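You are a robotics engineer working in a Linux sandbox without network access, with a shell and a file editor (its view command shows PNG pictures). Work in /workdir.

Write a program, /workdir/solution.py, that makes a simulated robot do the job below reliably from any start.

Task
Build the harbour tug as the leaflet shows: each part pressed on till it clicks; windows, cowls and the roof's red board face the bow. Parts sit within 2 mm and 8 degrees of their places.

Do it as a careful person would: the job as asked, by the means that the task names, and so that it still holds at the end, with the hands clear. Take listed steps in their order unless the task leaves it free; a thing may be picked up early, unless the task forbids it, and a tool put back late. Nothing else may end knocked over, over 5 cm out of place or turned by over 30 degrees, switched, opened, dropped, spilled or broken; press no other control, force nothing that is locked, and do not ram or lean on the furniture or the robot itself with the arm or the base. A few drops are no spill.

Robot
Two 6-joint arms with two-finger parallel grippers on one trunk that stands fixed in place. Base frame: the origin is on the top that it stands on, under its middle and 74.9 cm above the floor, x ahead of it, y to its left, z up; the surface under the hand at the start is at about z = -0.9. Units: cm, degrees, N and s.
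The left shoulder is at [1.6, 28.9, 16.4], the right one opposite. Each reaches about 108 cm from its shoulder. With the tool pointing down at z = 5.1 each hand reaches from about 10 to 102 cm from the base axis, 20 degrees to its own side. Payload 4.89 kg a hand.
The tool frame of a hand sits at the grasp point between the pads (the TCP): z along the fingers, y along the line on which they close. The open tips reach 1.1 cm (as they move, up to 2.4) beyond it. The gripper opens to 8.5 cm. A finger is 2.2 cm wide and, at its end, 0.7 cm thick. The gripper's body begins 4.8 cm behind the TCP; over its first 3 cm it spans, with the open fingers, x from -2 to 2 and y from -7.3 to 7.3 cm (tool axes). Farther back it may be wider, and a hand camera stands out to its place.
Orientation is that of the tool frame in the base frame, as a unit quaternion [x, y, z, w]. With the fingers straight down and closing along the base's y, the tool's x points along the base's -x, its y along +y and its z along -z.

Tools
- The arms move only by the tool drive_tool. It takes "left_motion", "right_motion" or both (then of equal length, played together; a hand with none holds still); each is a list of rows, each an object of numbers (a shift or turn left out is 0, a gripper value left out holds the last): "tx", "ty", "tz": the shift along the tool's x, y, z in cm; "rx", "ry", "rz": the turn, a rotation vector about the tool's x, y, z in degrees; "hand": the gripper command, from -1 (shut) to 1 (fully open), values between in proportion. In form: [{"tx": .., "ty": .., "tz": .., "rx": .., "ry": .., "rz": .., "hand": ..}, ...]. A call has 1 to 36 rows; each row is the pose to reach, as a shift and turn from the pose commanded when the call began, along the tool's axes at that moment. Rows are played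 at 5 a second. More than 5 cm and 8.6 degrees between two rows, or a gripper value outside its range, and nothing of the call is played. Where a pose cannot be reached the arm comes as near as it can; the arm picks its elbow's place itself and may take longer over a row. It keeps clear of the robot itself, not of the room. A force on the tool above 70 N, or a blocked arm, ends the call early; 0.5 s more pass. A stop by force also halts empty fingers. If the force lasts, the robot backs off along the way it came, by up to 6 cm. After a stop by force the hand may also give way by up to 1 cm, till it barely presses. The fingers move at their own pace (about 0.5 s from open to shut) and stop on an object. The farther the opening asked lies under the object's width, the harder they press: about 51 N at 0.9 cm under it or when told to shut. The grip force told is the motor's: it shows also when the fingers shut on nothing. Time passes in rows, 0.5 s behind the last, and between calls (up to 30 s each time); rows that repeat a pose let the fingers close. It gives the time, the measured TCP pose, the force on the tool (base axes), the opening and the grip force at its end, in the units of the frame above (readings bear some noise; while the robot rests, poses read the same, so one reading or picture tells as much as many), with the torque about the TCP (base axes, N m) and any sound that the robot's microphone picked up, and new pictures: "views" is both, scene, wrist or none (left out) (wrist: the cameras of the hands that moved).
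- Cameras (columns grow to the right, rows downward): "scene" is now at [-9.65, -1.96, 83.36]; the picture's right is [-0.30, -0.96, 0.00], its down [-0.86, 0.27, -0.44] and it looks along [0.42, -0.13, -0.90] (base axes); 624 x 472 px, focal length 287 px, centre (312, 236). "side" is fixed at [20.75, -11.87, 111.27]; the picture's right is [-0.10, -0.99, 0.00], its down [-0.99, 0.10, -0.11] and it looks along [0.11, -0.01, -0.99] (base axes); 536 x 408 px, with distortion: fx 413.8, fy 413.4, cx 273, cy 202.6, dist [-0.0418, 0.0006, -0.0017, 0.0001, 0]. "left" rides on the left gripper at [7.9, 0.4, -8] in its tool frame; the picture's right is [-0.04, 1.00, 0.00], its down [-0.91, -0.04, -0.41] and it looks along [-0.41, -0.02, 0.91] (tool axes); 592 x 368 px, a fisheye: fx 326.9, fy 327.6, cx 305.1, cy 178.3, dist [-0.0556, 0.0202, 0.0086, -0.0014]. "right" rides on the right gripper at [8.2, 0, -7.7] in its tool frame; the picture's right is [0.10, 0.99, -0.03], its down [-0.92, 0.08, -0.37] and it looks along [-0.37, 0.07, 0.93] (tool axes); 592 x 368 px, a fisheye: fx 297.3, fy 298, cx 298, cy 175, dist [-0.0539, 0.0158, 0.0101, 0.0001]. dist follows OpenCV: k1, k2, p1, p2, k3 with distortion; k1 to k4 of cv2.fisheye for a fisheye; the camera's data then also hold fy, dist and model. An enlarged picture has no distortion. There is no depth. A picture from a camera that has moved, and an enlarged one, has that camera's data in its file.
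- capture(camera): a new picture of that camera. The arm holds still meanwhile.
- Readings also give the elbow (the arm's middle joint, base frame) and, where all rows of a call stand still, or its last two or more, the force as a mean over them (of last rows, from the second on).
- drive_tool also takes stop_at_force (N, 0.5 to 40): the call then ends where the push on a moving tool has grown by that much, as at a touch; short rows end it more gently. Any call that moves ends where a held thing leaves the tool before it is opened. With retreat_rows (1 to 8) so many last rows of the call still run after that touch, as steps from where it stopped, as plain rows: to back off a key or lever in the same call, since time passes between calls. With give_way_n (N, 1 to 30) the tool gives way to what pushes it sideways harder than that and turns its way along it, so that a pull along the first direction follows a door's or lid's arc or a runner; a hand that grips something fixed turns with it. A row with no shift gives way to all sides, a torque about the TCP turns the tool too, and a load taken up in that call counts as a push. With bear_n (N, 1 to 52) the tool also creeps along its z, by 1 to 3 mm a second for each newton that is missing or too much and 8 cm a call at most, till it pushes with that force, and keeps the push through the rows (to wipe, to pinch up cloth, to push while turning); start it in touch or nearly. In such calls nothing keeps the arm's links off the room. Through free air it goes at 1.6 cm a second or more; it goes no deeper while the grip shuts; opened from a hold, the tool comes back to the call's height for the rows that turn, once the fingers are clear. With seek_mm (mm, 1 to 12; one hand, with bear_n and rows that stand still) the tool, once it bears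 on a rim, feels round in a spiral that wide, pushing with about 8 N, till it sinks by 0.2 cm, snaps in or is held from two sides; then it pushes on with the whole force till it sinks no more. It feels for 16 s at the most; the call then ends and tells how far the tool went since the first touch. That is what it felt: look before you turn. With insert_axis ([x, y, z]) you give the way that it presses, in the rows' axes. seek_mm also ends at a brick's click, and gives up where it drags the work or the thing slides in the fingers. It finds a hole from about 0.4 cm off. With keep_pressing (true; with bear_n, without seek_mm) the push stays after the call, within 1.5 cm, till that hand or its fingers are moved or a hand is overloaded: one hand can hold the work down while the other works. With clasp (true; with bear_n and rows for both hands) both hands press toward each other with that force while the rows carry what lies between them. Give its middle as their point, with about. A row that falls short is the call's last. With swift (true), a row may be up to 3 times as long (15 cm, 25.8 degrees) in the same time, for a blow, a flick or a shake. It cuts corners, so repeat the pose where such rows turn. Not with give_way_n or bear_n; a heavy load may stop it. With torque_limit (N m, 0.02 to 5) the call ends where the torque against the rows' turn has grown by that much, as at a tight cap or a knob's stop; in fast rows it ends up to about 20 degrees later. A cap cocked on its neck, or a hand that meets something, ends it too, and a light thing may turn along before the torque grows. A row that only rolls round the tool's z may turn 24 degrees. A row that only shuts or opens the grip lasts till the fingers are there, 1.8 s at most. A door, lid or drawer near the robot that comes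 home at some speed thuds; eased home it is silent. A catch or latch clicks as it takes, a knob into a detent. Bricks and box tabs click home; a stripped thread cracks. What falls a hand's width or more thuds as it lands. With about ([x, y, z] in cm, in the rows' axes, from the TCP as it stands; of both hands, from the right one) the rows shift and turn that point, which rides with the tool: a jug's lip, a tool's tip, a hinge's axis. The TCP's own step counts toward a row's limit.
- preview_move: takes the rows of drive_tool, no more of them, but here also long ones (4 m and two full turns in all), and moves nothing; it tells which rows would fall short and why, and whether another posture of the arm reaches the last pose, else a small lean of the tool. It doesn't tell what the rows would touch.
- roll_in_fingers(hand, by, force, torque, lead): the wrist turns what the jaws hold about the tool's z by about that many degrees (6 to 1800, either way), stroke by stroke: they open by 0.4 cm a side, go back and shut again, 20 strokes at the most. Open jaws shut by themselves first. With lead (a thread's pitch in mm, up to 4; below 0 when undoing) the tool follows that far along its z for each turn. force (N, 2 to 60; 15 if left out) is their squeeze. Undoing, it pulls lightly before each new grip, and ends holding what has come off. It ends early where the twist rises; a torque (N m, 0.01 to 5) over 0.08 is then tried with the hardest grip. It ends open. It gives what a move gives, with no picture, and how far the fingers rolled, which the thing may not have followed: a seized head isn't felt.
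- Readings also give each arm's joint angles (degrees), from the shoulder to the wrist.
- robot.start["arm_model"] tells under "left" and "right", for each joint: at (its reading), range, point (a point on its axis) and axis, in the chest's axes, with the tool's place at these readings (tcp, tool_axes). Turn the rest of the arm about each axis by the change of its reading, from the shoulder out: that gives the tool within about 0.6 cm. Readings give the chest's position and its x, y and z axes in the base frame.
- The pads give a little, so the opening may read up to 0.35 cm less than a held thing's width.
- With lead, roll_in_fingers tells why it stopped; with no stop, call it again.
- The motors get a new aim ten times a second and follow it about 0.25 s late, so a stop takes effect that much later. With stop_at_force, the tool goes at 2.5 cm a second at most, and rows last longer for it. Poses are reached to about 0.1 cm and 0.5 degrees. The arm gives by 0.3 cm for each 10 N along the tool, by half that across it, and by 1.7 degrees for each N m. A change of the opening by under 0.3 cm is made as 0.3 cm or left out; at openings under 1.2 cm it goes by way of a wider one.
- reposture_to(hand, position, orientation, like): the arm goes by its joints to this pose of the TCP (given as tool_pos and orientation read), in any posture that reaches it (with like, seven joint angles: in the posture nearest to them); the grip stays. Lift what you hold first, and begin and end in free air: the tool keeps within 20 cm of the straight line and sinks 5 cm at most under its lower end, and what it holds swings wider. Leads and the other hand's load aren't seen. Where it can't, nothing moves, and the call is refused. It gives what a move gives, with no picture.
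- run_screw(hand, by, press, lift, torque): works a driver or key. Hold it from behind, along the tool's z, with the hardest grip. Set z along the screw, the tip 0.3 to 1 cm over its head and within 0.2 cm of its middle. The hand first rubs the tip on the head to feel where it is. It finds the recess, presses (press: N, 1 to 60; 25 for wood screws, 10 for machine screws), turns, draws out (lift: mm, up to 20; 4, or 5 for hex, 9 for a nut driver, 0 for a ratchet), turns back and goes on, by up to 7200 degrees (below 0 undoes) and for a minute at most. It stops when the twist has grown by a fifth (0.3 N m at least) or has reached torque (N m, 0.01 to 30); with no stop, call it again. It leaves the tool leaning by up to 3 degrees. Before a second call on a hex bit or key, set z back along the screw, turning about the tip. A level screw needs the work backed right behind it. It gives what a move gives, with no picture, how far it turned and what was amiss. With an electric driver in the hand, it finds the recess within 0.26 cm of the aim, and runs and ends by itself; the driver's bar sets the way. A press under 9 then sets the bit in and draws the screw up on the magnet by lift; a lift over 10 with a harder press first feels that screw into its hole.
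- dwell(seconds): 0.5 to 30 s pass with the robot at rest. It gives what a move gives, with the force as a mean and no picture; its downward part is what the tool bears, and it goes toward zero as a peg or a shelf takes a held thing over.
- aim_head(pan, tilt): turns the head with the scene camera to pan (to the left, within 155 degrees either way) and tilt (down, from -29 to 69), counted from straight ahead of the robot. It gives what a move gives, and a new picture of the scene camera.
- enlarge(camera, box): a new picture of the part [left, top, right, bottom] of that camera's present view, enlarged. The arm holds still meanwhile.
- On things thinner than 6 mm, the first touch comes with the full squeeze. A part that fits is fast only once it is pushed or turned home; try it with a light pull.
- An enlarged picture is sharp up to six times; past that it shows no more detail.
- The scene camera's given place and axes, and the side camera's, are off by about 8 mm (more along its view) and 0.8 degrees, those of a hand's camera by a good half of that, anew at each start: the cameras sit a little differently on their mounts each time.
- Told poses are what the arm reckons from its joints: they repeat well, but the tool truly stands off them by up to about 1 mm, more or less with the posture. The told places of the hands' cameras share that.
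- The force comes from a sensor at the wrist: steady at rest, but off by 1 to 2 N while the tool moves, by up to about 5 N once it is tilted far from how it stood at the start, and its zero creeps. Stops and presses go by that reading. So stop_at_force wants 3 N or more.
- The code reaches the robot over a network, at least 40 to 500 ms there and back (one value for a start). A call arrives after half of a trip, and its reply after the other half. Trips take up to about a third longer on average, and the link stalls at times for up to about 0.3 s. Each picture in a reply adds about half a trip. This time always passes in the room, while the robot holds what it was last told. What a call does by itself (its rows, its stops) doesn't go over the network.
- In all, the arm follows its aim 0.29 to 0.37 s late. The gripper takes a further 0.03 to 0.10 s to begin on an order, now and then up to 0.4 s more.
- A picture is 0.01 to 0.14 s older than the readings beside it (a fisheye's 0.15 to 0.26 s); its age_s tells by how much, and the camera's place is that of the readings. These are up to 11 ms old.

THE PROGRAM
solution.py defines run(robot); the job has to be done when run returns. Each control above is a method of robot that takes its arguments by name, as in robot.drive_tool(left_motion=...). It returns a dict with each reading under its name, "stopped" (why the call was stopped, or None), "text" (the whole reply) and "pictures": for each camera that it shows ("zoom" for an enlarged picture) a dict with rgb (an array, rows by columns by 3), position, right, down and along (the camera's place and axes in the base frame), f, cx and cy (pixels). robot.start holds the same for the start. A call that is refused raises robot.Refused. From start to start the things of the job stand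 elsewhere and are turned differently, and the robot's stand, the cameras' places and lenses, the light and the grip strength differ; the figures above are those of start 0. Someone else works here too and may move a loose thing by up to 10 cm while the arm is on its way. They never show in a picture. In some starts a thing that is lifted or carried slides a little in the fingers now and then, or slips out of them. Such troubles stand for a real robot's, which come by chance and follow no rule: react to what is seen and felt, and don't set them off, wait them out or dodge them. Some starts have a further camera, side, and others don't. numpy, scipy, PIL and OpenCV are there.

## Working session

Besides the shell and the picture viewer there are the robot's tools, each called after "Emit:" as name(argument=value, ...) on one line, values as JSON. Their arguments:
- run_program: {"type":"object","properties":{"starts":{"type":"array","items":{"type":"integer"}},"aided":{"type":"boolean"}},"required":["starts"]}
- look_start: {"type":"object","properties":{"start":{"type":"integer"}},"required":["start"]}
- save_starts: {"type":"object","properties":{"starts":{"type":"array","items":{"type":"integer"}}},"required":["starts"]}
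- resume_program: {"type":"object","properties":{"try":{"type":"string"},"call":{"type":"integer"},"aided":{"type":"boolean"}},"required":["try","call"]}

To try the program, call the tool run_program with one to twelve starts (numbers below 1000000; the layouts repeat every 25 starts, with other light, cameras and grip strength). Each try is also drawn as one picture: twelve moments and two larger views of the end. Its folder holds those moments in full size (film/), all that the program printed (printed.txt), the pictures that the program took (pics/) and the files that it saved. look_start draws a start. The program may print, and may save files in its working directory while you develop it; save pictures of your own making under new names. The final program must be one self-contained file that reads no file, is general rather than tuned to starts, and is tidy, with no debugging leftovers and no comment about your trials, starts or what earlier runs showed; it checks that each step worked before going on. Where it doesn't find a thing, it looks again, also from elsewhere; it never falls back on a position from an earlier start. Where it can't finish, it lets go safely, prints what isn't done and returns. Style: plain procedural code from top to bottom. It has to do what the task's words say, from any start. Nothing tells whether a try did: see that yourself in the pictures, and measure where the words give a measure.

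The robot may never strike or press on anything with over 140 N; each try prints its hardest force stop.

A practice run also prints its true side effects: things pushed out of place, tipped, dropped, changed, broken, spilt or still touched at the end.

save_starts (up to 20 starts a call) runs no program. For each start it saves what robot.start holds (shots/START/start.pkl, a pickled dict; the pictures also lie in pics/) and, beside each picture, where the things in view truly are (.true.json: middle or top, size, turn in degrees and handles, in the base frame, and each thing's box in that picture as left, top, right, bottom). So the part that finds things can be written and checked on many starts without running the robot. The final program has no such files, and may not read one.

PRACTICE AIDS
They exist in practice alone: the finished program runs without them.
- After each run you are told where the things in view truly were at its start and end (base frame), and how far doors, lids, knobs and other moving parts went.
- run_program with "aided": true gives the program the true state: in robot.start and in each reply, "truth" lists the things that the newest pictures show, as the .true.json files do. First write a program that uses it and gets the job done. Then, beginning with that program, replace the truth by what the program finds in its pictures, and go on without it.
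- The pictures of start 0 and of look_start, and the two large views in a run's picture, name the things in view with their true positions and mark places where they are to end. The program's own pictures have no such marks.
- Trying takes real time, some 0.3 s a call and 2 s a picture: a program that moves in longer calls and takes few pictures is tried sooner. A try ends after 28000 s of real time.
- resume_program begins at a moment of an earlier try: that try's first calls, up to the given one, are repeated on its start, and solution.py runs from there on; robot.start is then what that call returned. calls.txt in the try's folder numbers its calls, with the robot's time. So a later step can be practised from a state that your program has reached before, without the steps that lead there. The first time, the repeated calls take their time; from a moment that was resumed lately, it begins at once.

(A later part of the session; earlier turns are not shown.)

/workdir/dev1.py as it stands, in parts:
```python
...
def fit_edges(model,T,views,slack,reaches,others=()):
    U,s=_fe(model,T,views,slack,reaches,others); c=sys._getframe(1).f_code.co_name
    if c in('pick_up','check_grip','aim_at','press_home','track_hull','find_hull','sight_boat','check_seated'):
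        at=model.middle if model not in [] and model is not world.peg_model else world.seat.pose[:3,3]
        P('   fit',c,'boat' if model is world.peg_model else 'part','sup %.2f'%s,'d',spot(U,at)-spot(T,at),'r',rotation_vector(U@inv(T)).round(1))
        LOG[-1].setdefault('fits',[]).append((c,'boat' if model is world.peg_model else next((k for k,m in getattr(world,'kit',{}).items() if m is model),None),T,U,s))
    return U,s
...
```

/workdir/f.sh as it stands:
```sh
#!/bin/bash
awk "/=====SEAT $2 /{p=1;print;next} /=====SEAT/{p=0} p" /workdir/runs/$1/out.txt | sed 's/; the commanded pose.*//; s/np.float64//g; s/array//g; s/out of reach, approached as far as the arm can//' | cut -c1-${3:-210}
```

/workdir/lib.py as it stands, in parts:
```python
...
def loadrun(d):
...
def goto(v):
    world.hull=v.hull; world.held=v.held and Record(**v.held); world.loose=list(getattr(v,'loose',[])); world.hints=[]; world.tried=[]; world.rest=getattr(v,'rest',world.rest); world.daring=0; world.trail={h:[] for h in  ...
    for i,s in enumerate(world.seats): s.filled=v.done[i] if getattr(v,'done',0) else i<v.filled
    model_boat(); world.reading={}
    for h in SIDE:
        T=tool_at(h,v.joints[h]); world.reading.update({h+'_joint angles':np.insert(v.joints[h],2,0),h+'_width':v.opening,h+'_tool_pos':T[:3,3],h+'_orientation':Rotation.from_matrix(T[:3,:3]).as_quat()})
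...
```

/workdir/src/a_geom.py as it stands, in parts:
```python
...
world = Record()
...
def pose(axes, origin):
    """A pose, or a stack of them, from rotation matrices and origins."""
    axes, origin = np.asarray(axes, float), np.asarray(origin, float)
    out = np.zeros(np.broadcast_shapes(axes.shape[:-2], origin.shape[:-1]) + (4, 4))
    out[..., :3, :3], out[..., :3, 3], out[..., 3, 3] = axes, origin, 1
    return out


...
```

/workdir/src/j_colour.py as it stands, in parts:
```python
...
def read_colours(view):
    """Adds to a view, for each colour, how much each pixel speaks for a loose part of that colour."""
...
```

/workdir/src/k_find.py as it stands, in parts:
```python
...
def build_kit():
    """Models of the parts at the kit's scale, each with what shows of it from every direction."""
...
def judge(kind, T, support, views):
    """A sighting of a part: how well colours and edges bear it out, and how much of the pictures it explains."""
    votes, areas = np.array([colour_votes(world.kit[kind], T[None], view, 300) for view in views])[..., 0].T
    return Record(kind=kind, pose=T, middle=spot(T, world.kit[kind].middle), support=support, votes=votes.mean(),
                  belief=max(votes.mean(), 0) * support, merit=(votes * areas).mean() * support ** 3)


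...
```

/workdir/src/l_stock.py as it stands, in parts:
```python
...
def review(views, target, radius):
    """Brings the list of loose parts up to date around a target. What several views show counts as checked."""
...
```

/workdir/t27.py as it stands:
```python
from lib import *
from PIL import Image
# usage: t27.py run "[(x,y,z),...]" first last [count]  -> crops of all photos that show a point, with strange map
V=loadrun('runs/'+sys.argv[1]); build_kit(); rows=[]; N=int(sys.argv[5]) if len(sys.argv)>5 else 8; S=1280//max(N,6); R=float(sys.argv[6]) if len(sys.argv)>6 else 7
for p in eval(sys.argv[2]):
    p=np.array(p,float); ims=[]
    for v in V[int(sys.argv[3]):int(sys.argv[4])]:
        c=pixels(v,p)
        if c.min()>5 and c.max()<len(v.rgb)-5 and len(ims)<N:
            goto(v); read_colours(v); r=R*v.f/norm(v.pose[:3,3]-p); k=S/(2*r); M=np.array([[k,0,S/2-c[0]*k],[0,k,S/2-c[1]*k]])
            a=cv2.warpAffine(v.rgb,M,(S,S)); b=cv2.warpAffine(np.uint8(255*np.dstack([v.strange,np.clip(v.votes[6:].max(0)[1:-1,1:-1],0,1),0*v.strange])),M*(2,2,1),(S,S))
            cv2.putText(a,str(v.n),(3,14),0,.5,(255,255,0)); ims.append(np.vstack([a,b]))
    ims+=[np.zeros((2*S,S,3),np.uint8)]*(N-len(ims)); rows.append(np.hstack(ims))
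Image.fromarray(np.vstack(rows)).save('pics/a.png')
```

```bash
cd /workdir; python sm.py -t runs/024* | cut -c1-700; grep -h END runs/024*/out.txt; ./f.sh 024_start101 11 | grep -vE "^ #.*(look<|use<)|look<survey" | cut -c1-190 | head -48
```

```text
runs/024_start100
 5 windlass #232: [r 56/44v c1.8] !!pick_up something is in the way of grasping the windlass [r 56/45v c3.8] !!pick_up something is in the way of grasping the windlass [r 49/52v c6.1] h11 |P 16@3 13@13 0@22* 2@3
 8 lifeboat #338: [l 30/30 c-1.0] !!pick_up the lifeboat is no longer where it was [l 45/44 c-0.3] !!aim_at the arm has no free way [l 1/0 c-1.9] h30 |P 12@4 9@13 6@23 -5@34* -1@4
 13 green light #532: [none] [D r 23/23v c2.3] !!pick_up the arm has no free way [none] [D r 38/38 c2.4] [r 58/29v c1.2] h16 |P 17@3 13@13 1@22* 3@6
 14 wheelhouse #584: [r 30/30 c0.3] {#601 slide<pick_up<fill  stopped in row 9 (right hand): the held thing left the tool; the commanded pose is now the measured one} !!drive the wheelhouse slipped out of the fingers [r 30/30v c0.5] !!pick_up the arm has no free way [r 30/30 c1.1] h15 |P 16@3 13@15 2@22* 3@3
 18 mast #729: [l 50/45v c1.7] h11 |P 13@4 10@14 6@24 -7@32* -8@40* -4@6*: pop |P 4@2 1@15 0@22 -2@32 -2@39 -3@52 2@8 [r 22/22 c-0.2] !!pick_up the mast holds on its peg |P 13@5 13@5
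runs/024_start101
 1 bollard #129: [none] [D none] [D l 51/22v c1.3] !!pick_up the arm has no free way [none] [D none] [D l 35/37 c1.8] !!pick_up the arm has no free way [none] [D none] [D l 43/29v c2.9] !!pick_up the arm has no free way [none] [D none] [D l 35/37 c3.4] !!pick_up the arm has no free way [none] [D none] [D l 36/37 c5.0] !!pick_up the arm has no free way [none] [D none] [D l 51/22v c5.5] !!pick_up the arm has no free way [none] [D none] [D l 52/52 c5.9] [l 48/37v c1.9] h12 |P 6@5 5@13 -5@21* -4@3
 5 windlass #331: [none] [D r 58/44v c-0.2] !!lay_down the arm has no free way [r 64/37v c1.2] h19 |P 11@5 10@13 5@23 -4@31* -1@5
 11 cowl #533: [l 30/60 c1.9] !!aim_at the arm has no free way [r 31/60 c2.1] h12 |P !!press_home the cowl does not stand on its peg
runs/024_start103
 2 bollard #163: [none] [D r 10/3 c2.4] !!lay_down the arm has no free way [l 34/52 c1.8] h29 |P TRACK [ 0.   -0.01] 0.03 |P 10@4 8@15 7@24 -4@31* -3@5
 3 life raft #227: [r 53/37v c0.7] {#240 travel<aim_at<fill  stopped in row 8 (right hand): the held thing left the tool; the commanded pose is now the measured one} !!drive the life raft slipped out of the fingers [none] [D r 23/22 c1.6] [r 58/29v c1.5] !!pick_up the arm has no free way [r 48/45v c3.7] !!aim_at the arm has no free way {#284 travel<carry_to<recover  stopped in row 9 (right hand): the held thing left the tool; the commanded pose is now the measured one} !!drive the life raft slipped out of the fingers [none] [D r 14/15v c-0.1] [r 37/52 c1.3] h17 |P 19@5 16@14 4@21* 7@5
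 4 life raft #336: [none] [D l 37/37 c3.4] [l 53/37v c0.2] h19 |P TRACK [-0.01 -0.01] -0.12 |P 12@3 8@15 -4@20* 0@3
 18 mast #836: [l 32/59v c2.0] !!pick_up the fingers did not close on the mast [r 32/59 c2.3] h17 |P 16@4 12@14 0@22* 4@5
runs/024_start106
 3 life raft #155: [none] [D l 30/30 c1.5] [l 60/30v c1.5] !!aim_at the arm has no free way [l 60/29v c0.7] h18 |P 12@3 8@14 -2@23* 1@6
 5 windlass #256: [none] [D r 32/23 c3.4] [r 25/75 c2.5] h24 !!hover_to_press the arm has no free way |P 8@5 6@16 -4@22* -1@2
 14 wheelhouse #530: [r 22/22 c-1.5] !!aim_at the arm has no free way [r 0/0 c-2.2] h14 |P 12@5 11@13 -1@22* 1@3
END cpu 167
END cpu 462
END cpu 208
END cpu 157
=====SEAT 11 cowl call 533 cpu 183
photo 111 look<inspect<locate left [38.12 45.65  0.96] [45.56 41.04 19.66] [-17. -16. 139. 120. 104. 161.] cpu 183
photo 112 look<inspect<locate left [38.12 45.65  0.96] [44.16 56.13 17.66] [-49. -11. 132. 100.  78. 161.] cpu 183
INSPECT cowl [38.12 45.65  0.96] -> [('cowl', ([38.05, 45.66,  0.89]), (0.84), 0.68)]
PLAN fit cowl [38.05 45.66  0.89] up [ 1.    0.   -0.02] l 30/60 c1.9 play 1.2 slant 0.0 w 1.22 from [38.44 45.23  3.36] to [26.49  6.53  9.4 ]
 #538 1270.5 travel<pick_up<fill l 14 [38.41, 45.22, 7.82] F [-0.3, -1.1, 0.4] w 2.44
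photo 113 pick_up<fill left [38.05 45.66  0.89] [45.33 36.7  11.43] [-11.   2. 132. 117. 116. 125.] cpu 184
   fit pick_up part sup 0.75 d [-0.01  0.03  0.03] r [-0.2 -0.3 -0. ]
 #540 1275.3 approach<pick_up<fill l 17 [38.42, 45.25, 3.39] F [0.0, -0.7, 1.1] w 2.44
 #541 1276.9 pick_up<fill l 2 [38.42, 45.25, 3.39] F [0.2, -1.0, 0.9] w 1.24
 #542 1279.6 slide<pick_up<fill l 9 [38.46, 45.25, 7.91] F [0.4, -0.7, 0.1] w 1.24
!! TROUBLE aim_at the arm has no free way
 #547 1286.8 travel<carry_to<recover l 23 [49.82, -8.28, 20.97] F [0.3, 0.4, -1.7] w 1.24
 #548 1290.2 travel<carry_to<recover l 12 [42.69, -20.9, 9.08] F [-0.7, 0.1, -0.5] w 1.24
 #549 1291.5 travel<lay_down<recover l 2 [42.42, -20.97, 8.97] F [-0.3, 0.5, -1.6] w 1.24
 #550 1296.7 approach<lay_down<recover l 22 [42.47, -20.95, 3.46] F [0.0, -0.2, -0.1] w 1.24 stopped in row 22 (left hand): FORCE
 #551 1298.1 slide<lay_down<recover l 2 [42.46, -20.97, 3.54] F [-0.9, 0.4, -1.2] w 1.24
 #552 1299.4 let_go<lay_down<recover l 1 [42.46, -20.97, 3.55] F [-0.4, 0.2, -1.0] w 1.85
 #553 1301.4 slide<let_go<lay_down l 5 [41.75, -20.16, 5.35] F [0.0, 0.0, -1.4] w 1.85
photo 114 look<scan<fill left [26.62  9.01  7.03] [26.13  9.14 45.57] [37. -3. 89. 73. 89.  7.] cpu 185
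SCAN [26.62  9.01  7.03] [] HINTS [('roof', 29, 5, 33), ('roof', 30, -1, 36), ('cowl', 30, -2, 70), ('cowl', 29, 6, 51), ('cowl', 30, -1, 90), ('cowl', 30, 7, 48), ('cowl', 30, 0, 56), ('cow
photo 115 look<inspect<locate right [ 42.84 -21.4    1.07] [ 42.64 -29.48  18.89] [  3.   1. 122. 116.  78. -60.] cpu 188
photo 116 look<inspect<locate right [ 42.84 -21.4    1.07] [ 46.68 -14.38  18.87] [ 35.  20. 106. 101. 115. -82.] cpu 188
INSPECT cowl [ 42.84 -21.4    1.07] -> [('cowl', ([ 42.86, -21.45,   0.98]), (0.85), 0.59)]
PLAN fit cowl [ 42.86 -21.45   0.98] up [ 1.    0.   -0.02] r 31/60 c2.1 play 1.2 slant 0.0 w 1.22 from [ 42.48 -21.01   3.45] to [26.49  6.53  9.4 ]
 #562 1330.9 travel<pick_up<fill r 20 [43.05, -19.24, 7.65] F [0.1, 0.0, 0.1] w 2.35
 #563 1333.0 travel<pick_up<fill r 6 [42.48, -21.0, 7.94] F [-0.6, -0.2, 1.2] w 2.35
photo 117 pick_up<fill right [ 42.86 -21.45   0.98] [ 36.01 -13.28  10.17] [ 28.   8. 135. 150. 120.  75.] cpu 189
   fit pick_up part sup 0.75 d [-0.02  0.05 -0.01] r [ 0.5  0.5 -0. ]
 #565 1337.9 approach<pick_up<fill r 17 [42.47, -21.0, 3.43] F [0.3, -1.0, 0.8] w 2.35
 #566 1339.4 pick_up<fill r 2 [42.47, -21.0, 3.44] F [0.6, -1.0, 1.0] w 1.24
 #567 1342.1 slide<pick_up<fill r 9 [42.48, -20.93, 7.92] F [0.5, -0.8, 0.4] w 1.24
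 #568 1347.5 travel<aim_at<fill r 22 [26.58, 6.54, 13.75] F [-2.4, 1.7, -3.8] w 1.24
photo 118 aim_at<fill right [26.62  9.01  9.78] [26.62  4.25 23.79] [ 32.  18. 146. 209.  45. 144.] cpu 189
   fit check_grip part sup 0.69 d [ 0.01  0.05 -0.05] r [0.4 0.2 0.1]
   fit check_grip part sup 0.70 d [ 0.11  0.05 -0.18] r [0.5 0.6 0.2]
   fit sight_boat boat sup 0.79 d [0.08 0.04 0.04] r [0. 0. 0.]
GOAL [26.57  6.6   9.45]
 #570 1351.2 touch_down<set_on_peg<fill r 11 [26.58, 6.66, 10.35] F [-1.5, 2.0, -4.3] w 1.24
 #571 1353.5 touch_down<set_on_peg<fill r 14 [26.59, 6.6, 9.98] F [-1.2, 1.7, -4.0] w 1.24 stopped in row 8 (right hand): FORCE
 #572 1355.0 bear_down<touch_down<set_on_peg r 3 [26.51, 6.53, 9.61] F [-1.5, 1.1, -4.1] w 1.24
 #573 1356.6 bear_down<touch_down<set_on_peg r 3 [26.55, 6.53, 9.57] F [-3.8, 0.7, 3.9] w 1.24
 #574 1358.1 bear_down<touch_down<set_on_peg r 3 [26.55, 6.54, 9.58] F [-3.7, -1.6, 2.5] w 1.24
TOUCH 0.12 [-0.02 -0.07] [26.57  6.6 ]
 #575 1359.9 let_go<fill r 1 [26.55, 6.53, 9.59] F [-1.2, 1.8, -4.2] w 1.85
 #576 1361.8 slide<let_go<fill r 5 [26.52, 4.79, 10.46] F [-1.8, 2.4, -4.4] w 1.85
 #577 1366.5 travel<hover_to_press<press_home r 18 [26.62, 9.9, 16.01] F [0.0, 0.8, 0.4] w 0.0
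PRESSGOAL [26.65  9.89 13.02]
```

```bash
cd /workdir && ./f.sh 024_start101 11 | grep -vE "^ #.*(look<|use<)|look<survey" | cut -c1-190 | sed -n 49,75p; sed -n 541,548p runs/024_start101/calls.txt; export OMP_NUM_THREADS=1; rm -f pics/a.png; python vw.py runs/024_start101 420 "[118,119,120,121,122,114]"
```

```text
photo 119 press_home<fill right [26.61  9.01  9.01] [27.25 17.42 23.07] [ 54.  13. 104. 117.  90. 147.] cpu 189
   fit sight_boat boat sup 0.73 d [0.08 0.01 0.03] r [-0.  0.  0.]
   fit press_home part sup 0.39 d [-0.14  0.03 -0.01] r [-1.3  2.4  0.7]
!! TROUBLE press_home the cowl does not stand on its peg
photo 120 look<inspect<locate left [26.68  9.    9.06] [34.43  4.91 27.82] [29. 19. 94. 75. 83. 28.] cpu 190
photo 121 look<inspect<locate left [26.68  9.    9.06] [19.49 13.32 27.94] [ 39. -18. 129. 120.  92.   9.] cpu 190
INSPECT cowl [26.68  9.    9.06] -> []
photo 122 look<scan<locate left [26.68  9.    9.06] [26.2   9.13 47.64] [37. -2. 86. 70. 89.  7.] cpu 197
SCAN [26.68  9.    9.06] [] HINTS [('cowl', 24, -2, 41), ('roof', 30, -1, 38), ('cowl', 30, -2, 73), ('roof', 25, -1, 21), ('cowl', 30, 0, 57), ('cowl', 24, -1, 58), ('cowl', 30, -1, 91), ('
photo 123 look<inspect<locate right [ 33.68 -46.18   1.83] [ 24.55 -46.01  20.89] [-27. -54. 156. 124.  94. -85.] cpu 199
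photo 124 look<inspect<locate right [ 33.68 -46.18   1.83] [ 41.26 -41.84  21.03] [   0.  -10.  133.  109.  115. -120.] cpu 199
INSPECT roof [ 33.68 -46.18   1.83] -> [('roof', ([ 32.07, -47.2 ,   0.21]), (0.81), 0.87)]
photo 125 look<inspect<locate right [43.86 -1.93  0.92] [52.04 -2.24 18.54] [  31.   16.  102.  110.   85. -150.] cpu 202
photo 126 look<inspect<locate right [43.86 -1.93  0.92] [39.89  4.95 18.81] [  51.   14.  119.  139.  118. -164.] cpu 202
INSPECT cowl [43.86 -1.93  0.92] -> []
photo 127 look<inspect<locate right [30.3  -0.61  8.9 ] [37.58  3.34 26.61] [  42.    4.  105.   98.   88. -168.] cpu 203
photo 128 look<inspect<locate right [30.3  -0.61  8.9 ] [ 35.88 -10.92  24.43] [ 29.  -6. 120. 113.  68. -91.] cpu 203
INSPECT cowl [30.3  -0.61  8.9 ] -> []
photo 129 look<inspect<locate left [62.83 73.01  0.22] [55.23 68.94 18.96] [-41.  23. 100. 133.  88. -11.] cpu 205
photo 130 look<inspect<locate left [62.83 73.01  0.22] [66.9  80.73 18.98] [-52.  48.  59.  76.  73.  66.] cpu 205
INSPECT cowl [62.83 73.01  0.22] -> []
photo 131 look<inspect<locate left [30.77 74.68  0.09] [34.79 82.38 18.77] [-77.  25.  98.  89.  87.  44.] cpu 214
photo 132 look<inspect<locate left [30.77 74.68  0.09] [41.28 68.62 16.79] [-55.  10. 118. 117. 113.  69.] cpu 214
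INSPECT cowl [30.77 74.68  0.09] -> []
photo 133 look<inspect<locate left [17.89 75.5   0.1 ] [21.9  83.32 18.86] [-90.  21. 104.  90.  94.  34.] cpu 229
photo 134 look<inspect<locate left [17.89 75.5   0.1 ] [17.78 66.94 18.84] [-92. -16. 143. 137.  90.  -2.] cpu 229
INSPECT cowl [17.89 75.5   0.1 ] -> []
541 1276.9 s drive_tool
542 1279.6 s drive_tool
543 1279.9 s preview_move
544 1280.4 s preview_move
545 1280.8 s preview_move
546 1281.1 s preview_move
547 1286.8 s drive_tool
548 1290.2 s drive_tool
[(118, 'aim_at<fill', [28.17, 5.39, 4.34]), (119, 'press_home<fill', [28.17, 5.39, 4.34]), (120, 'look<inspect<locate', [28.17, 5.39, 4.34]), (121, 'look<inspect<locate', [28.17, 5.39, 4.34]), (122, 'look<scan<locate', [28.17, 5.39, 4.34]), (114, 'look<scan<fill', [28.17, 5.39, 4.34])]
```

View /workdir/pics/a.png

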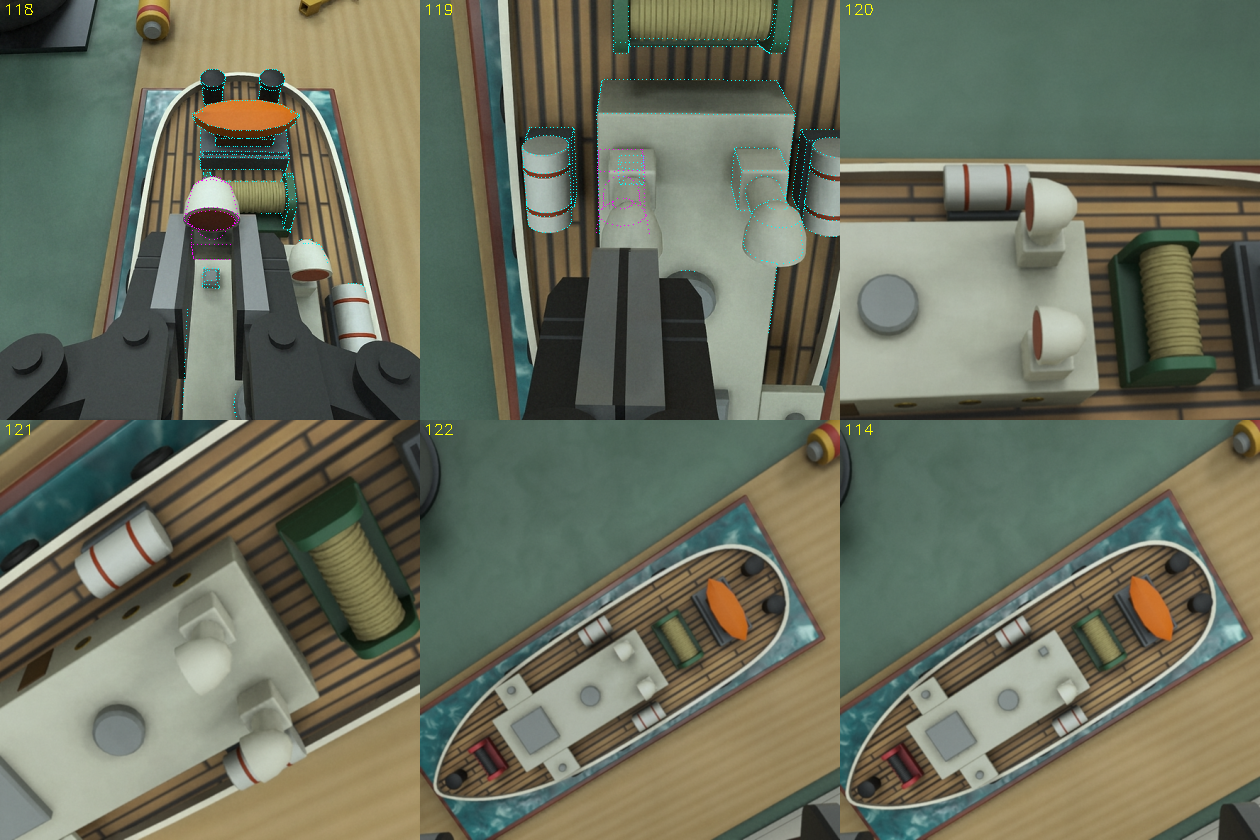

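```bash
cd /workdir && cat > /tmp/t.py <<'EOF'
import sys; sys.path.insert(0,'/workdir')
from lib import *
import lib
V=loadrun('runs/024_start101'); build_kit(); goto(V[120]); vs=V[120:122]
for v in vs: read_colours(v)
T=world.hull@world.seats[11].pose; m=world.kit['cowl']
s=judge('cowl',*fit_edges(m,T,vs,(.2,.2,.3,.12,.12,.12),(.35,.18)),vs); print(s.support,s.votes,(s.pose-T)[:3,3])
_f=fit_part
def f(k,T,v):
    r=_f(k,T,v); print(k,r.middle,r.pose[2,:3],r.support,r.votes); return r
lib.fit_part=f
review(vs,vs[0].target,3)
EOF
export OMP_NUM_THREADS=1; python /tmp/t.py; rm -f pics/a.png; python t27.py 024_start101 "[(26.68,9,9)]" 119 125 4 4
```

```text
0.5552010517063671 0.625086229745135 [0.068 0.04  0.167]
roof [28.784  7.697  6.624] [-0.104 -0.146 -0.984] 0.01 0.3071816369583844
roof [27.669  7.981  7.998] [ 0.01  -0.079 -0.997] 0.01 0.27673002248220274
roof [26.928  7.885  6.809] [-0.157 -0.172 -0.972] 0.01 0.23407713860121382
roof [27.099  7.768  9.667] [-0.999  0.034 -0.009] 0.01 0.3103539583510313
roof [27.962  8.667  7.022] [ 0.004  0.117 -0.993] 0.01 0.25171020384995674
cowl [27.981  8.412  7.464] [-0.974  0.217 -0.063] 0.01 0.6713405846376254
cowl [27.169  8.719  8.015] [-0.998  0.069  0.01 ] 0.01 0.6530041528777388
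cowl [28.754  7.687  7.33 ] [-0.967 -0.248  0.052] 0.01 0.6927144980097295
cowl [27.22   7.986  7.292] [-0.984 -0.135  0.118] 0.01 0.6285746216223941
cowl [26.963  8.663  9.256] [-0.959 -0.229 -0.165] 0.01 0.7526726870942315
cowl [27.422  8.359  8.053] [-0.997  0.065  0.043] 0.01 0.646896206941154
roof [28.602  7.614  6.394] [-0.032 -0.154 -0.988] 0.01 0.3315018996712762
roof [27.642  7.986  7.932] [ 0.016 -0.069 -0.998] 0.01 0.2629165235501165
roof [27.174  7.968  6.722] [-0.277 -0.191 -0.942] 0.01 0.2594716529453082
roof [27.051  7.977  9.602] [-1.    -0.024 -0.006] 0.01 0.31048175974188824
roof [28.107  8.556  7.144] [-0.032  0.173 -0.984] 0.01 0.26296574948725304
cowl [27.778  8.515  7.309] [-0.995  0.098 -0.029] 0.01 0.6599280914808499
cowl [27.123  8.716  7.913] [-0.988  0.149 -0.05 ] 0.01 0.6616728183022185
cowl [28.73   7.674  7.049] [-0.988 -0.15   0.023] 0.01 0.7004583446666347
cowl [27.256  7.996  7.301] [-0.995 -0.054  0.087] 0.01 0.6401531200269862
cowl [27.108  8.543  9.173] [-0.977 -0.207  0.051] 0.01 0.7767692918282971
cowl [27.401  8.204  8.106] [-0.998  0.057  0.031] 0.01 0.6270453207755491
```

View /workdir/pics/a.png

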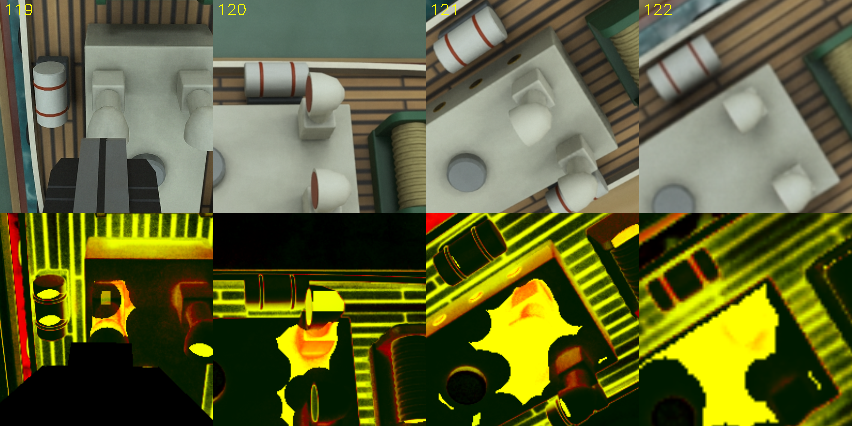

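```bash
cd /workdir && ls && wc -l src/*.py && cat mk.sh && ls runs | tail -20
```

```text
__pycache__
ba.py
ba2.py
base.py
d7.pkl
dev0.py
dev1.py
dev2.py
dump.py
ed.py
ex.py
ex2.py
ex3.py
ex4.py
ex5.py
exbase.py
f.sh
fitkit.py
keep
kin.py
kit0.py
kitfit.pkl
lib.py
mk.sh
mock.py
ov.py
p0.txt
pics
runs
shots
showlog.py
sm.py
solution.py
src
start0
t1.py
t10.py
t11.py
t12.py
t13.py
t14.py
t15.py
t16.py
t17.py
t18.py
t19.py
t2.py
t20.py
t21.py
t22.py
t23.py
t24.py
t25.py
t26.py
t27.py
t28.py
t29.py
t3.py
t30.py
t31.py
t32.py
t33.py
t4.py
t5.py
t6.py
t7.py
t8.py
t9.py
tints0.pkl
tints1.pkl
util.py
vw.py
    84 src/a_geom.py
    46 src/b_shapes.py
    88 src/c_kit.py
    55 src/d_model.py
   104 src/e_edges.py
   163 src/f_arm.py
    66 src/g_room.py
   210 src/h_move.py
   235 src/i_look.py
   162 src/j_colour.py
   227 src/k_find.py
   113 src/l_stock.py
   213 src/m_grasp.py
   360 src/n_work.py
  2126 total
#!/bin/bash
cd /workdir; (echo "import os; os.environ['OMP_NUM_THREADS']=os.environ['OPENBLAS_NUM_THREADS']='1'"; cat src/[a-z]_*.py dev0.py dev1.py $@) > solution.py; python -m py_compile solution.py && python -m pyflakes solution.py 2>/dev/null | head
018_start57
018_start60
019_start0
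019_start41
020_start36
020_start38
020_start41
020_start57
021_start100
021_start101
021_start107
021_start111
022_start102
022_start103
023_start100
023_start101
024_start100
024_start101
024_start103
024_start106
```

```bash
cd /workdir && cat src/a_geom.py src/b_shapes.py src/c_kit.py
```

```text
"""Builds the harbour tug from its loose parts, step by step as the leaflet shows.

Lengths are in cm, angles in degrees, forces in N. A pose is a 4 x 4 matrix.
"""
from functools import lru_cache
from itertools import islice, product
from types import SimpleNamespace as Record

import cv2
import numpy as np
from numpy.linalg import inv, norm
from scipy.optimize import least_squares, linear_sum_assignment
from scipy.spatial import ConvexHull
from scipy.spatial.distance import cdist
from scipy.spatial.transform import Rotation

X, Y, Z = np.eye(3)
RANDOM = np.random.default_rng(0)

# All that is known about the robot and the things around it.
world = Record()


# ---------------------------------------------------------------- poses

def unit(v):
    v = np.asarray(v, float)
    return v / (norm(v, axis=-1, keepdims=True) + 1e-12)


def pose(axes, origin):
    """A pose, or a stack of them, from rotation matrices and origins."""
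    axes, origin = np.asarray(axes, float), np.asarray(origin, float)
    out = np.zeros(np.broadcast_shapes(axes.shape[:-2], origin.shape[:-1]) + (4, 4))
    out[..., :3, :3], out[..., :3, 3], out[..., 3, 3] = axes, origin, 1
    return out


def shift(v):
    return pose(np.eye(3), v)


def turn(axis, degrees):
    vector = np.radians(degrees)[..., None] * np.asarray(axis, float)
    axes = Rotation.from_rotvec(vector.reshape(-1, 3)).as_matrix()
    return pose(axes.reshape(vector.shape[:-1] + (3, 3)), np.zeros(3))


def nudge(step, about):
    """The motion that turns by step[3:] (radians) about a point and shifts by step[:3]."""
    axes = Rotation.from_rotvec(step[..., 3:]).as_matrix()
    return pose(axes, about + step[..., :3] - axes @ about)


def carry(T, points):
    """Points (n x 3) as moved by a pose, or by each of a stack of poses."""
    return points @ T[..., :3, :3].swapaxes(-1, -2) + T[..., None, :3, 3]


def spot(T, point):
    return T[..., :3, :3] @ np.asarray(point, float) + T[..., :3, 3]


def rotation_vector(T):
    return Rotation.from_matrix(T[..., :3, :3]).as_rotvec(degrees=True)


def angle(a, b):
    return np.degrees(np.arccos(np.clip((unit(a) * unit(b)).sum(-1), -1, 1)))


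def apart(a, b):
    """The distance between points as seen from above."""
    return norm((a - b)[..., :2], axis=-1)


def swing(a, b):
    """The shortest turn that takes direction a to direction b."""
    axis = np.cross(a, b)
    if norm(axis) < 1e-6:
        axis = np.cross(a, X if abs(a[0]) < .9 else Y)
    return turn(unit(axis), angle(a, b))


def levelled(T, like):
    """A pose with the height and the lean of another."""
    return pose((swing(T[:3, 2], like[:3, 2]) @ T)[:3, :3], (*T[:2, 3], like[2, 3]))


# ---------------------------------------------------------------- the kit
# A shape is a list of convex solids, each a colour and its corners. A part's frame lies in
# the middle of its socket's mouth, with x to the bow and z up.

CORNERS = np.array(list(product((-1., 1.), repeat=3)))
DIRECTIONS = unit([np.tan(np.radians(a)) for a in product(range(-45, 46, 15), repeat=3) if 45 in np.abs(a)])


def block(colour, hx, hy, low, high, x=0, y=0):
    return [(colour, CORNERS * (hx, hy, (high - low) / 2) + (x, y, (high + low) / 2))]


def turned(colour, profile, axis='z', at=(0, 0, 0), sides=20):
    """A solid of revolution from pairs of radius and height."""
    a = np.arange(sides) * 2 * np.pi / sides
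    points = np.vstack([np.c_[r * np.cos(a), r * np.sin(a), 0 * a + h] for r, h in profile])
    return [(colour, points[:, {'x': [2, 1, 0], 'y': [1, 2, 0], 'z': [0, 1, 2]}[axis]] + at)]


def mirrored(colour, points):
    """A solid from the corners of one quarter of it."""
    return [(colour, np.vstack([np.multiply(points, (a, b, 1)) for a in (1, -1) for b in (1, -1)]))]


def pair(solids, mirror=(1, -1, 1)):
    return solids + [(colour, points * mirror) for colour, points in solids]


def cheeks(colour, outline, inner, outer):
    return pair([(colour, np.array([(s * x, y, z) for x, z in outline for s in (1, -1) for y in (inner, outer)]))])


def round_peg(r, x, y, z):
    return turned('peg', [(r, 0), (r, PEG - CHAMFER), (r - CHAMFER, PEG)], at=(x, y, z))


def square_peg(hx, hy, x, y, z):
    (_, points), = mirrored('peg', [(hx, hy, 0), (hx, hy, PEG - CHAMFER), (hx - CHAMFER, hy - CHAMFER, PEG)])
    return [('peg', points + (x, y, z))]


def round_socket(r):
    return turned('hole', [(r, -.012), (r, .05)])


def square_socket(hx, hy):
    return block('hole', hx, hy, -.012, .05)


def side_light(colour):
    return turned(colour, [(.66, 0), (.66, 1.83)]) + turned('brass', [(.69, 1.83), (.69, 1.98), (.19, 2.33)])


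PEG, CHAMFER = .59, .125
DECK_HEIGHT, BOARD_HEIGHT = 4.1, .9
HULL_PEGS = (pair(round_peg(.34, -16.33, 1.86, 0)) + round_peg(.34, 15.81, 0, 0)
             + square_peg(.98, 1.96, -12.41, 0, 0) + square_peg(.88, 1.76, -8, 0, 0)
             + pair(square_peg(.88, .35, -2.33, 4.41, 0)) + square_peg(6.37, 2.06, 2.08, 0, 0)
             + square_peg(.54, 1.28, 12.27, 0, 0))
PLINTH = block('brown', 20.3, 7.62, -DECK_HEIGHT, -2.93, .09) + block('water', 19.76, 7.05, -2.93, -2.58, .09)
RAIL = np.array([(-18.28, 0), (-18, 1.67), (-17, 3.32), (-16, 4.18), (-15, 4.69), (-13.5, 5.11), (-12, 5.34),
                 (-8, 5.57), (0, 5.67), (4, 5.57), (7, 5.34), (10, 4.83), (12, 4.28), (14, 3.5), (16, 2.44),
                 (17.5, 1.31), (18.25, .55), (18.38, 0)])
RAIL_HEIGHT, RAIL_WIDTH = .61, .34

# Per kind of part: its solids, the marks that are painted on them, and in how many ways it fits its
# peg (0 for a round part).
KIT = {
    'bollard': (turned('black', [(.66, 0), (.66, 1.77)]) + turned('black', [(.78, 1.77), (.78, 2.1), (.48, 2.25)]),
                round_socket(.38), 0),
    'life raft': (block('slate', 1.26, .73, 0, .86) + turned('white', [(.71, -1.36), (.71, 1.36)], 'x', (0, 0, 1.55)),
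                  pair(turned('red', [(.73, .61), (.73, .77)], 'x', (0, 0, 1.55)), (-1, 1, 1))
                  + square_socket(.93, .42), 2),
    'windlass': (block('red', .98, 1.7, 0, .92) + cheeks('red', [(.92, .92), (.66, 2.2), (.35, 2.42)], 1.32, 1.7)
                 + turned('black', [(.54, -1.32), (.54, 1.32)], 'y', (0, 0, 1.71)),
                 square_socket(.59, 1.32), 2),
    'hatch': (block('slate', 1.55, 2.53, 0, 1.27) + square_peg(.39, 1.27, 0, 0, 1.27),
              pair(block('black', .11, 2.37, 1, 1.31, 1.27), (-1, 1, 1)) + square_socket(1.04, 2.02), 2),
    'winch': (block('green', 1.36, 2.24, 0, .95) + cheeks('green', [(1.28, .95), (1, 2.73), (.63, 3.02)], 1.86, 2.24)
              + turned('rope', [(.8, -1.86), (.8, 1.86)], 'y', (0, 0, 1.98)),
              square_socket(.94, 1.82), 2),
    'lifeboat': (block('brown', .75, 1.64, 0, .73) + block('orange', .02, 2.91, 1.6, 1.94)
                 + mirrored('orange', [(0, 2.32, 2.25), (0, 2.95, 1.94), (.74, 2.06, 1.94), (1.06, .78, 1.94),
                                       (0, 2.79, 1.15), (.69, 1.96, 1.15), (1, .75, 1.15), (0, 2.18, .73)]),
                 square_socket(.43, 1.33), 2),
    'deckhouse': (block('white', 7.34, 2.73, 0, 2.74) + pair(block('white', 1.26, 1.1, 2.36, 2.74, 4.31, 3.79))
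                  + square_peg(1.57, 1.57, 4.51, 0, 2.74) + round_peg(.88, -1.18, 0, 2.74)
                  + pair(square_peg(.35, .35, -5.69, 1.76, 2.74)) + pair(round_peg(.34, 4.31, 4.02, 2.74)),
                  pair(block('brown', .5, .02, .02, 2.17, .34, 2.73)) + square_socket(6.43, 2.12), 1),
    'cowl': (block('white', .62, .62, 0, 1.35) + turned('white', [(.47, 1.35), (.47, 2.7)])
             + turned('white', [(.25, -.6), (.56, -.31), (.63, .2), (.72, .58)], 'x', (0, 0, 3.04)),
             turned('red', [(.63, .55), (.63, .63)], 'x', (0, 0, 3.04)) + square_socket(.41, .41), 1),
    'red light': (side_light('red'), round_socket(.39), 0),
    'green light': (side_light('lime'), round_socket(.39), 0),
    'wheelhouse': (block('teak', 2.14, 2.14, 0, 2.74) + square_peg(1.57, 1.57, 0, 0, 2.74),
                   pair(block('glass', .5, .02, 1.21, 2.27, 1.37, 2.14) + block('glass', .5, .02, 1.21, 2.27, 0, 2.14)
                        + block('glass', .02, .5, 1.21, 2.27, 2.14, 1.24))
                   + block('glass', .02, .5, 1.21, 2.27, 2.14) + square_socket(1.63, 1.63), 1),
    'smokestack': (turned('yellow', [(1.46, 0), (1.46, 3.91)]) + round_peg(.78, 0, 0, 3.91),
                   turned('red', [(1.48, 2.55), (1.48, 3.32)]) + round_socket(.95), 0),
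    'roof': (block('white', 2.54, 2.54, 0, 1.08) + square_peg(.34, .34, -1.47, 0, 1.08) + round_peg(.34, 1.47, 0, 1.08),
             block('red', .24, 2.25, .03, 1.1, 2.32) + square_socket(1.63, 1.63), 1),
    'crown': (turned('black', [(1.57, 0), (1.57, 1.26)]), turned('black', [(1.09, 1), (1.09, 1.28)]) + round_socket(.85), 0),
    'beacon': (turned('slate', [(.7, 0), (.7, 1.27)]) + turned('amber', [(.61, 1.27), (.6, 1.87), (.38, 2.25)]),
               round_socket(.41), 0),
    'mast': (block('yellow', .62, .62, 0, 1.53) + turned('yellow', [(.35, 1.53), (.18, 7.61)], sides=12)
             + turned('yellow', [(.3, 2), (.3, 3.6)], sides=12)
             + turned('brass', [(.24, 7.61), (.24, 8.05), (.17, 8.13)], sides=12)
             + turned('yellow', [(.12, -1.76), (.12, 1.76)], 'y', (0, 0, 5.66), 12),
             square_socket(.41, .41), 2),
}

# The leaflet's steps: each part, what it stands on, and its place there.
LEAFLET = [
    [('bollard', 'hull', (-16.33, 1.86, 0)), ('bollard', 'hull', (-16.33, -1.86, 0)), ('bollard', 'hull', (15.81, 0, 0))],
    [('life raft', 'hull', (-2.33, 4.41, 0)), ('life raft', 'hull', (-2.33, -4.41, 0))],
    [('windlass', 'hull', (12.27, 0, 0)), ('hatch', 'hull', (-12.41, 0, 0))],
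    [('winch', 'hull', (-8, 0, 0)), ('lifeboat', 'hatch', (0, 0, 1.27))],
    [('deckhouse', 'hull', (2.08, 0, 0))],
    [('cowl', 'deckhouse', (-5.69, 1.76, 2.74)), ('cowl', 'deckhouse', (-5.69, -1.76, 2.74))],
    [('red light', 'deckhouse', (4.31, 4.02, 2.74)), ('green light', 'deckhouse', (4.31, -4.02, 2.74))],
    [('wheelhouse', 'deckhouse', (4.51, 0, 2.74)), ('smokestack', 'deckhouse', (-1.18, 0, 2.74))],
    [('roof', 'wheelhouse', (0, 0, 2.74)), ('crown', 'smokestack', (0, 0, 3.91))],
    [('mast', 'roof', (-1.47, 0, 1.08)), ('beacon', 'roof', (1.47, 0, 1.08))],
]


# ---------------------------------------------------------------- models
```

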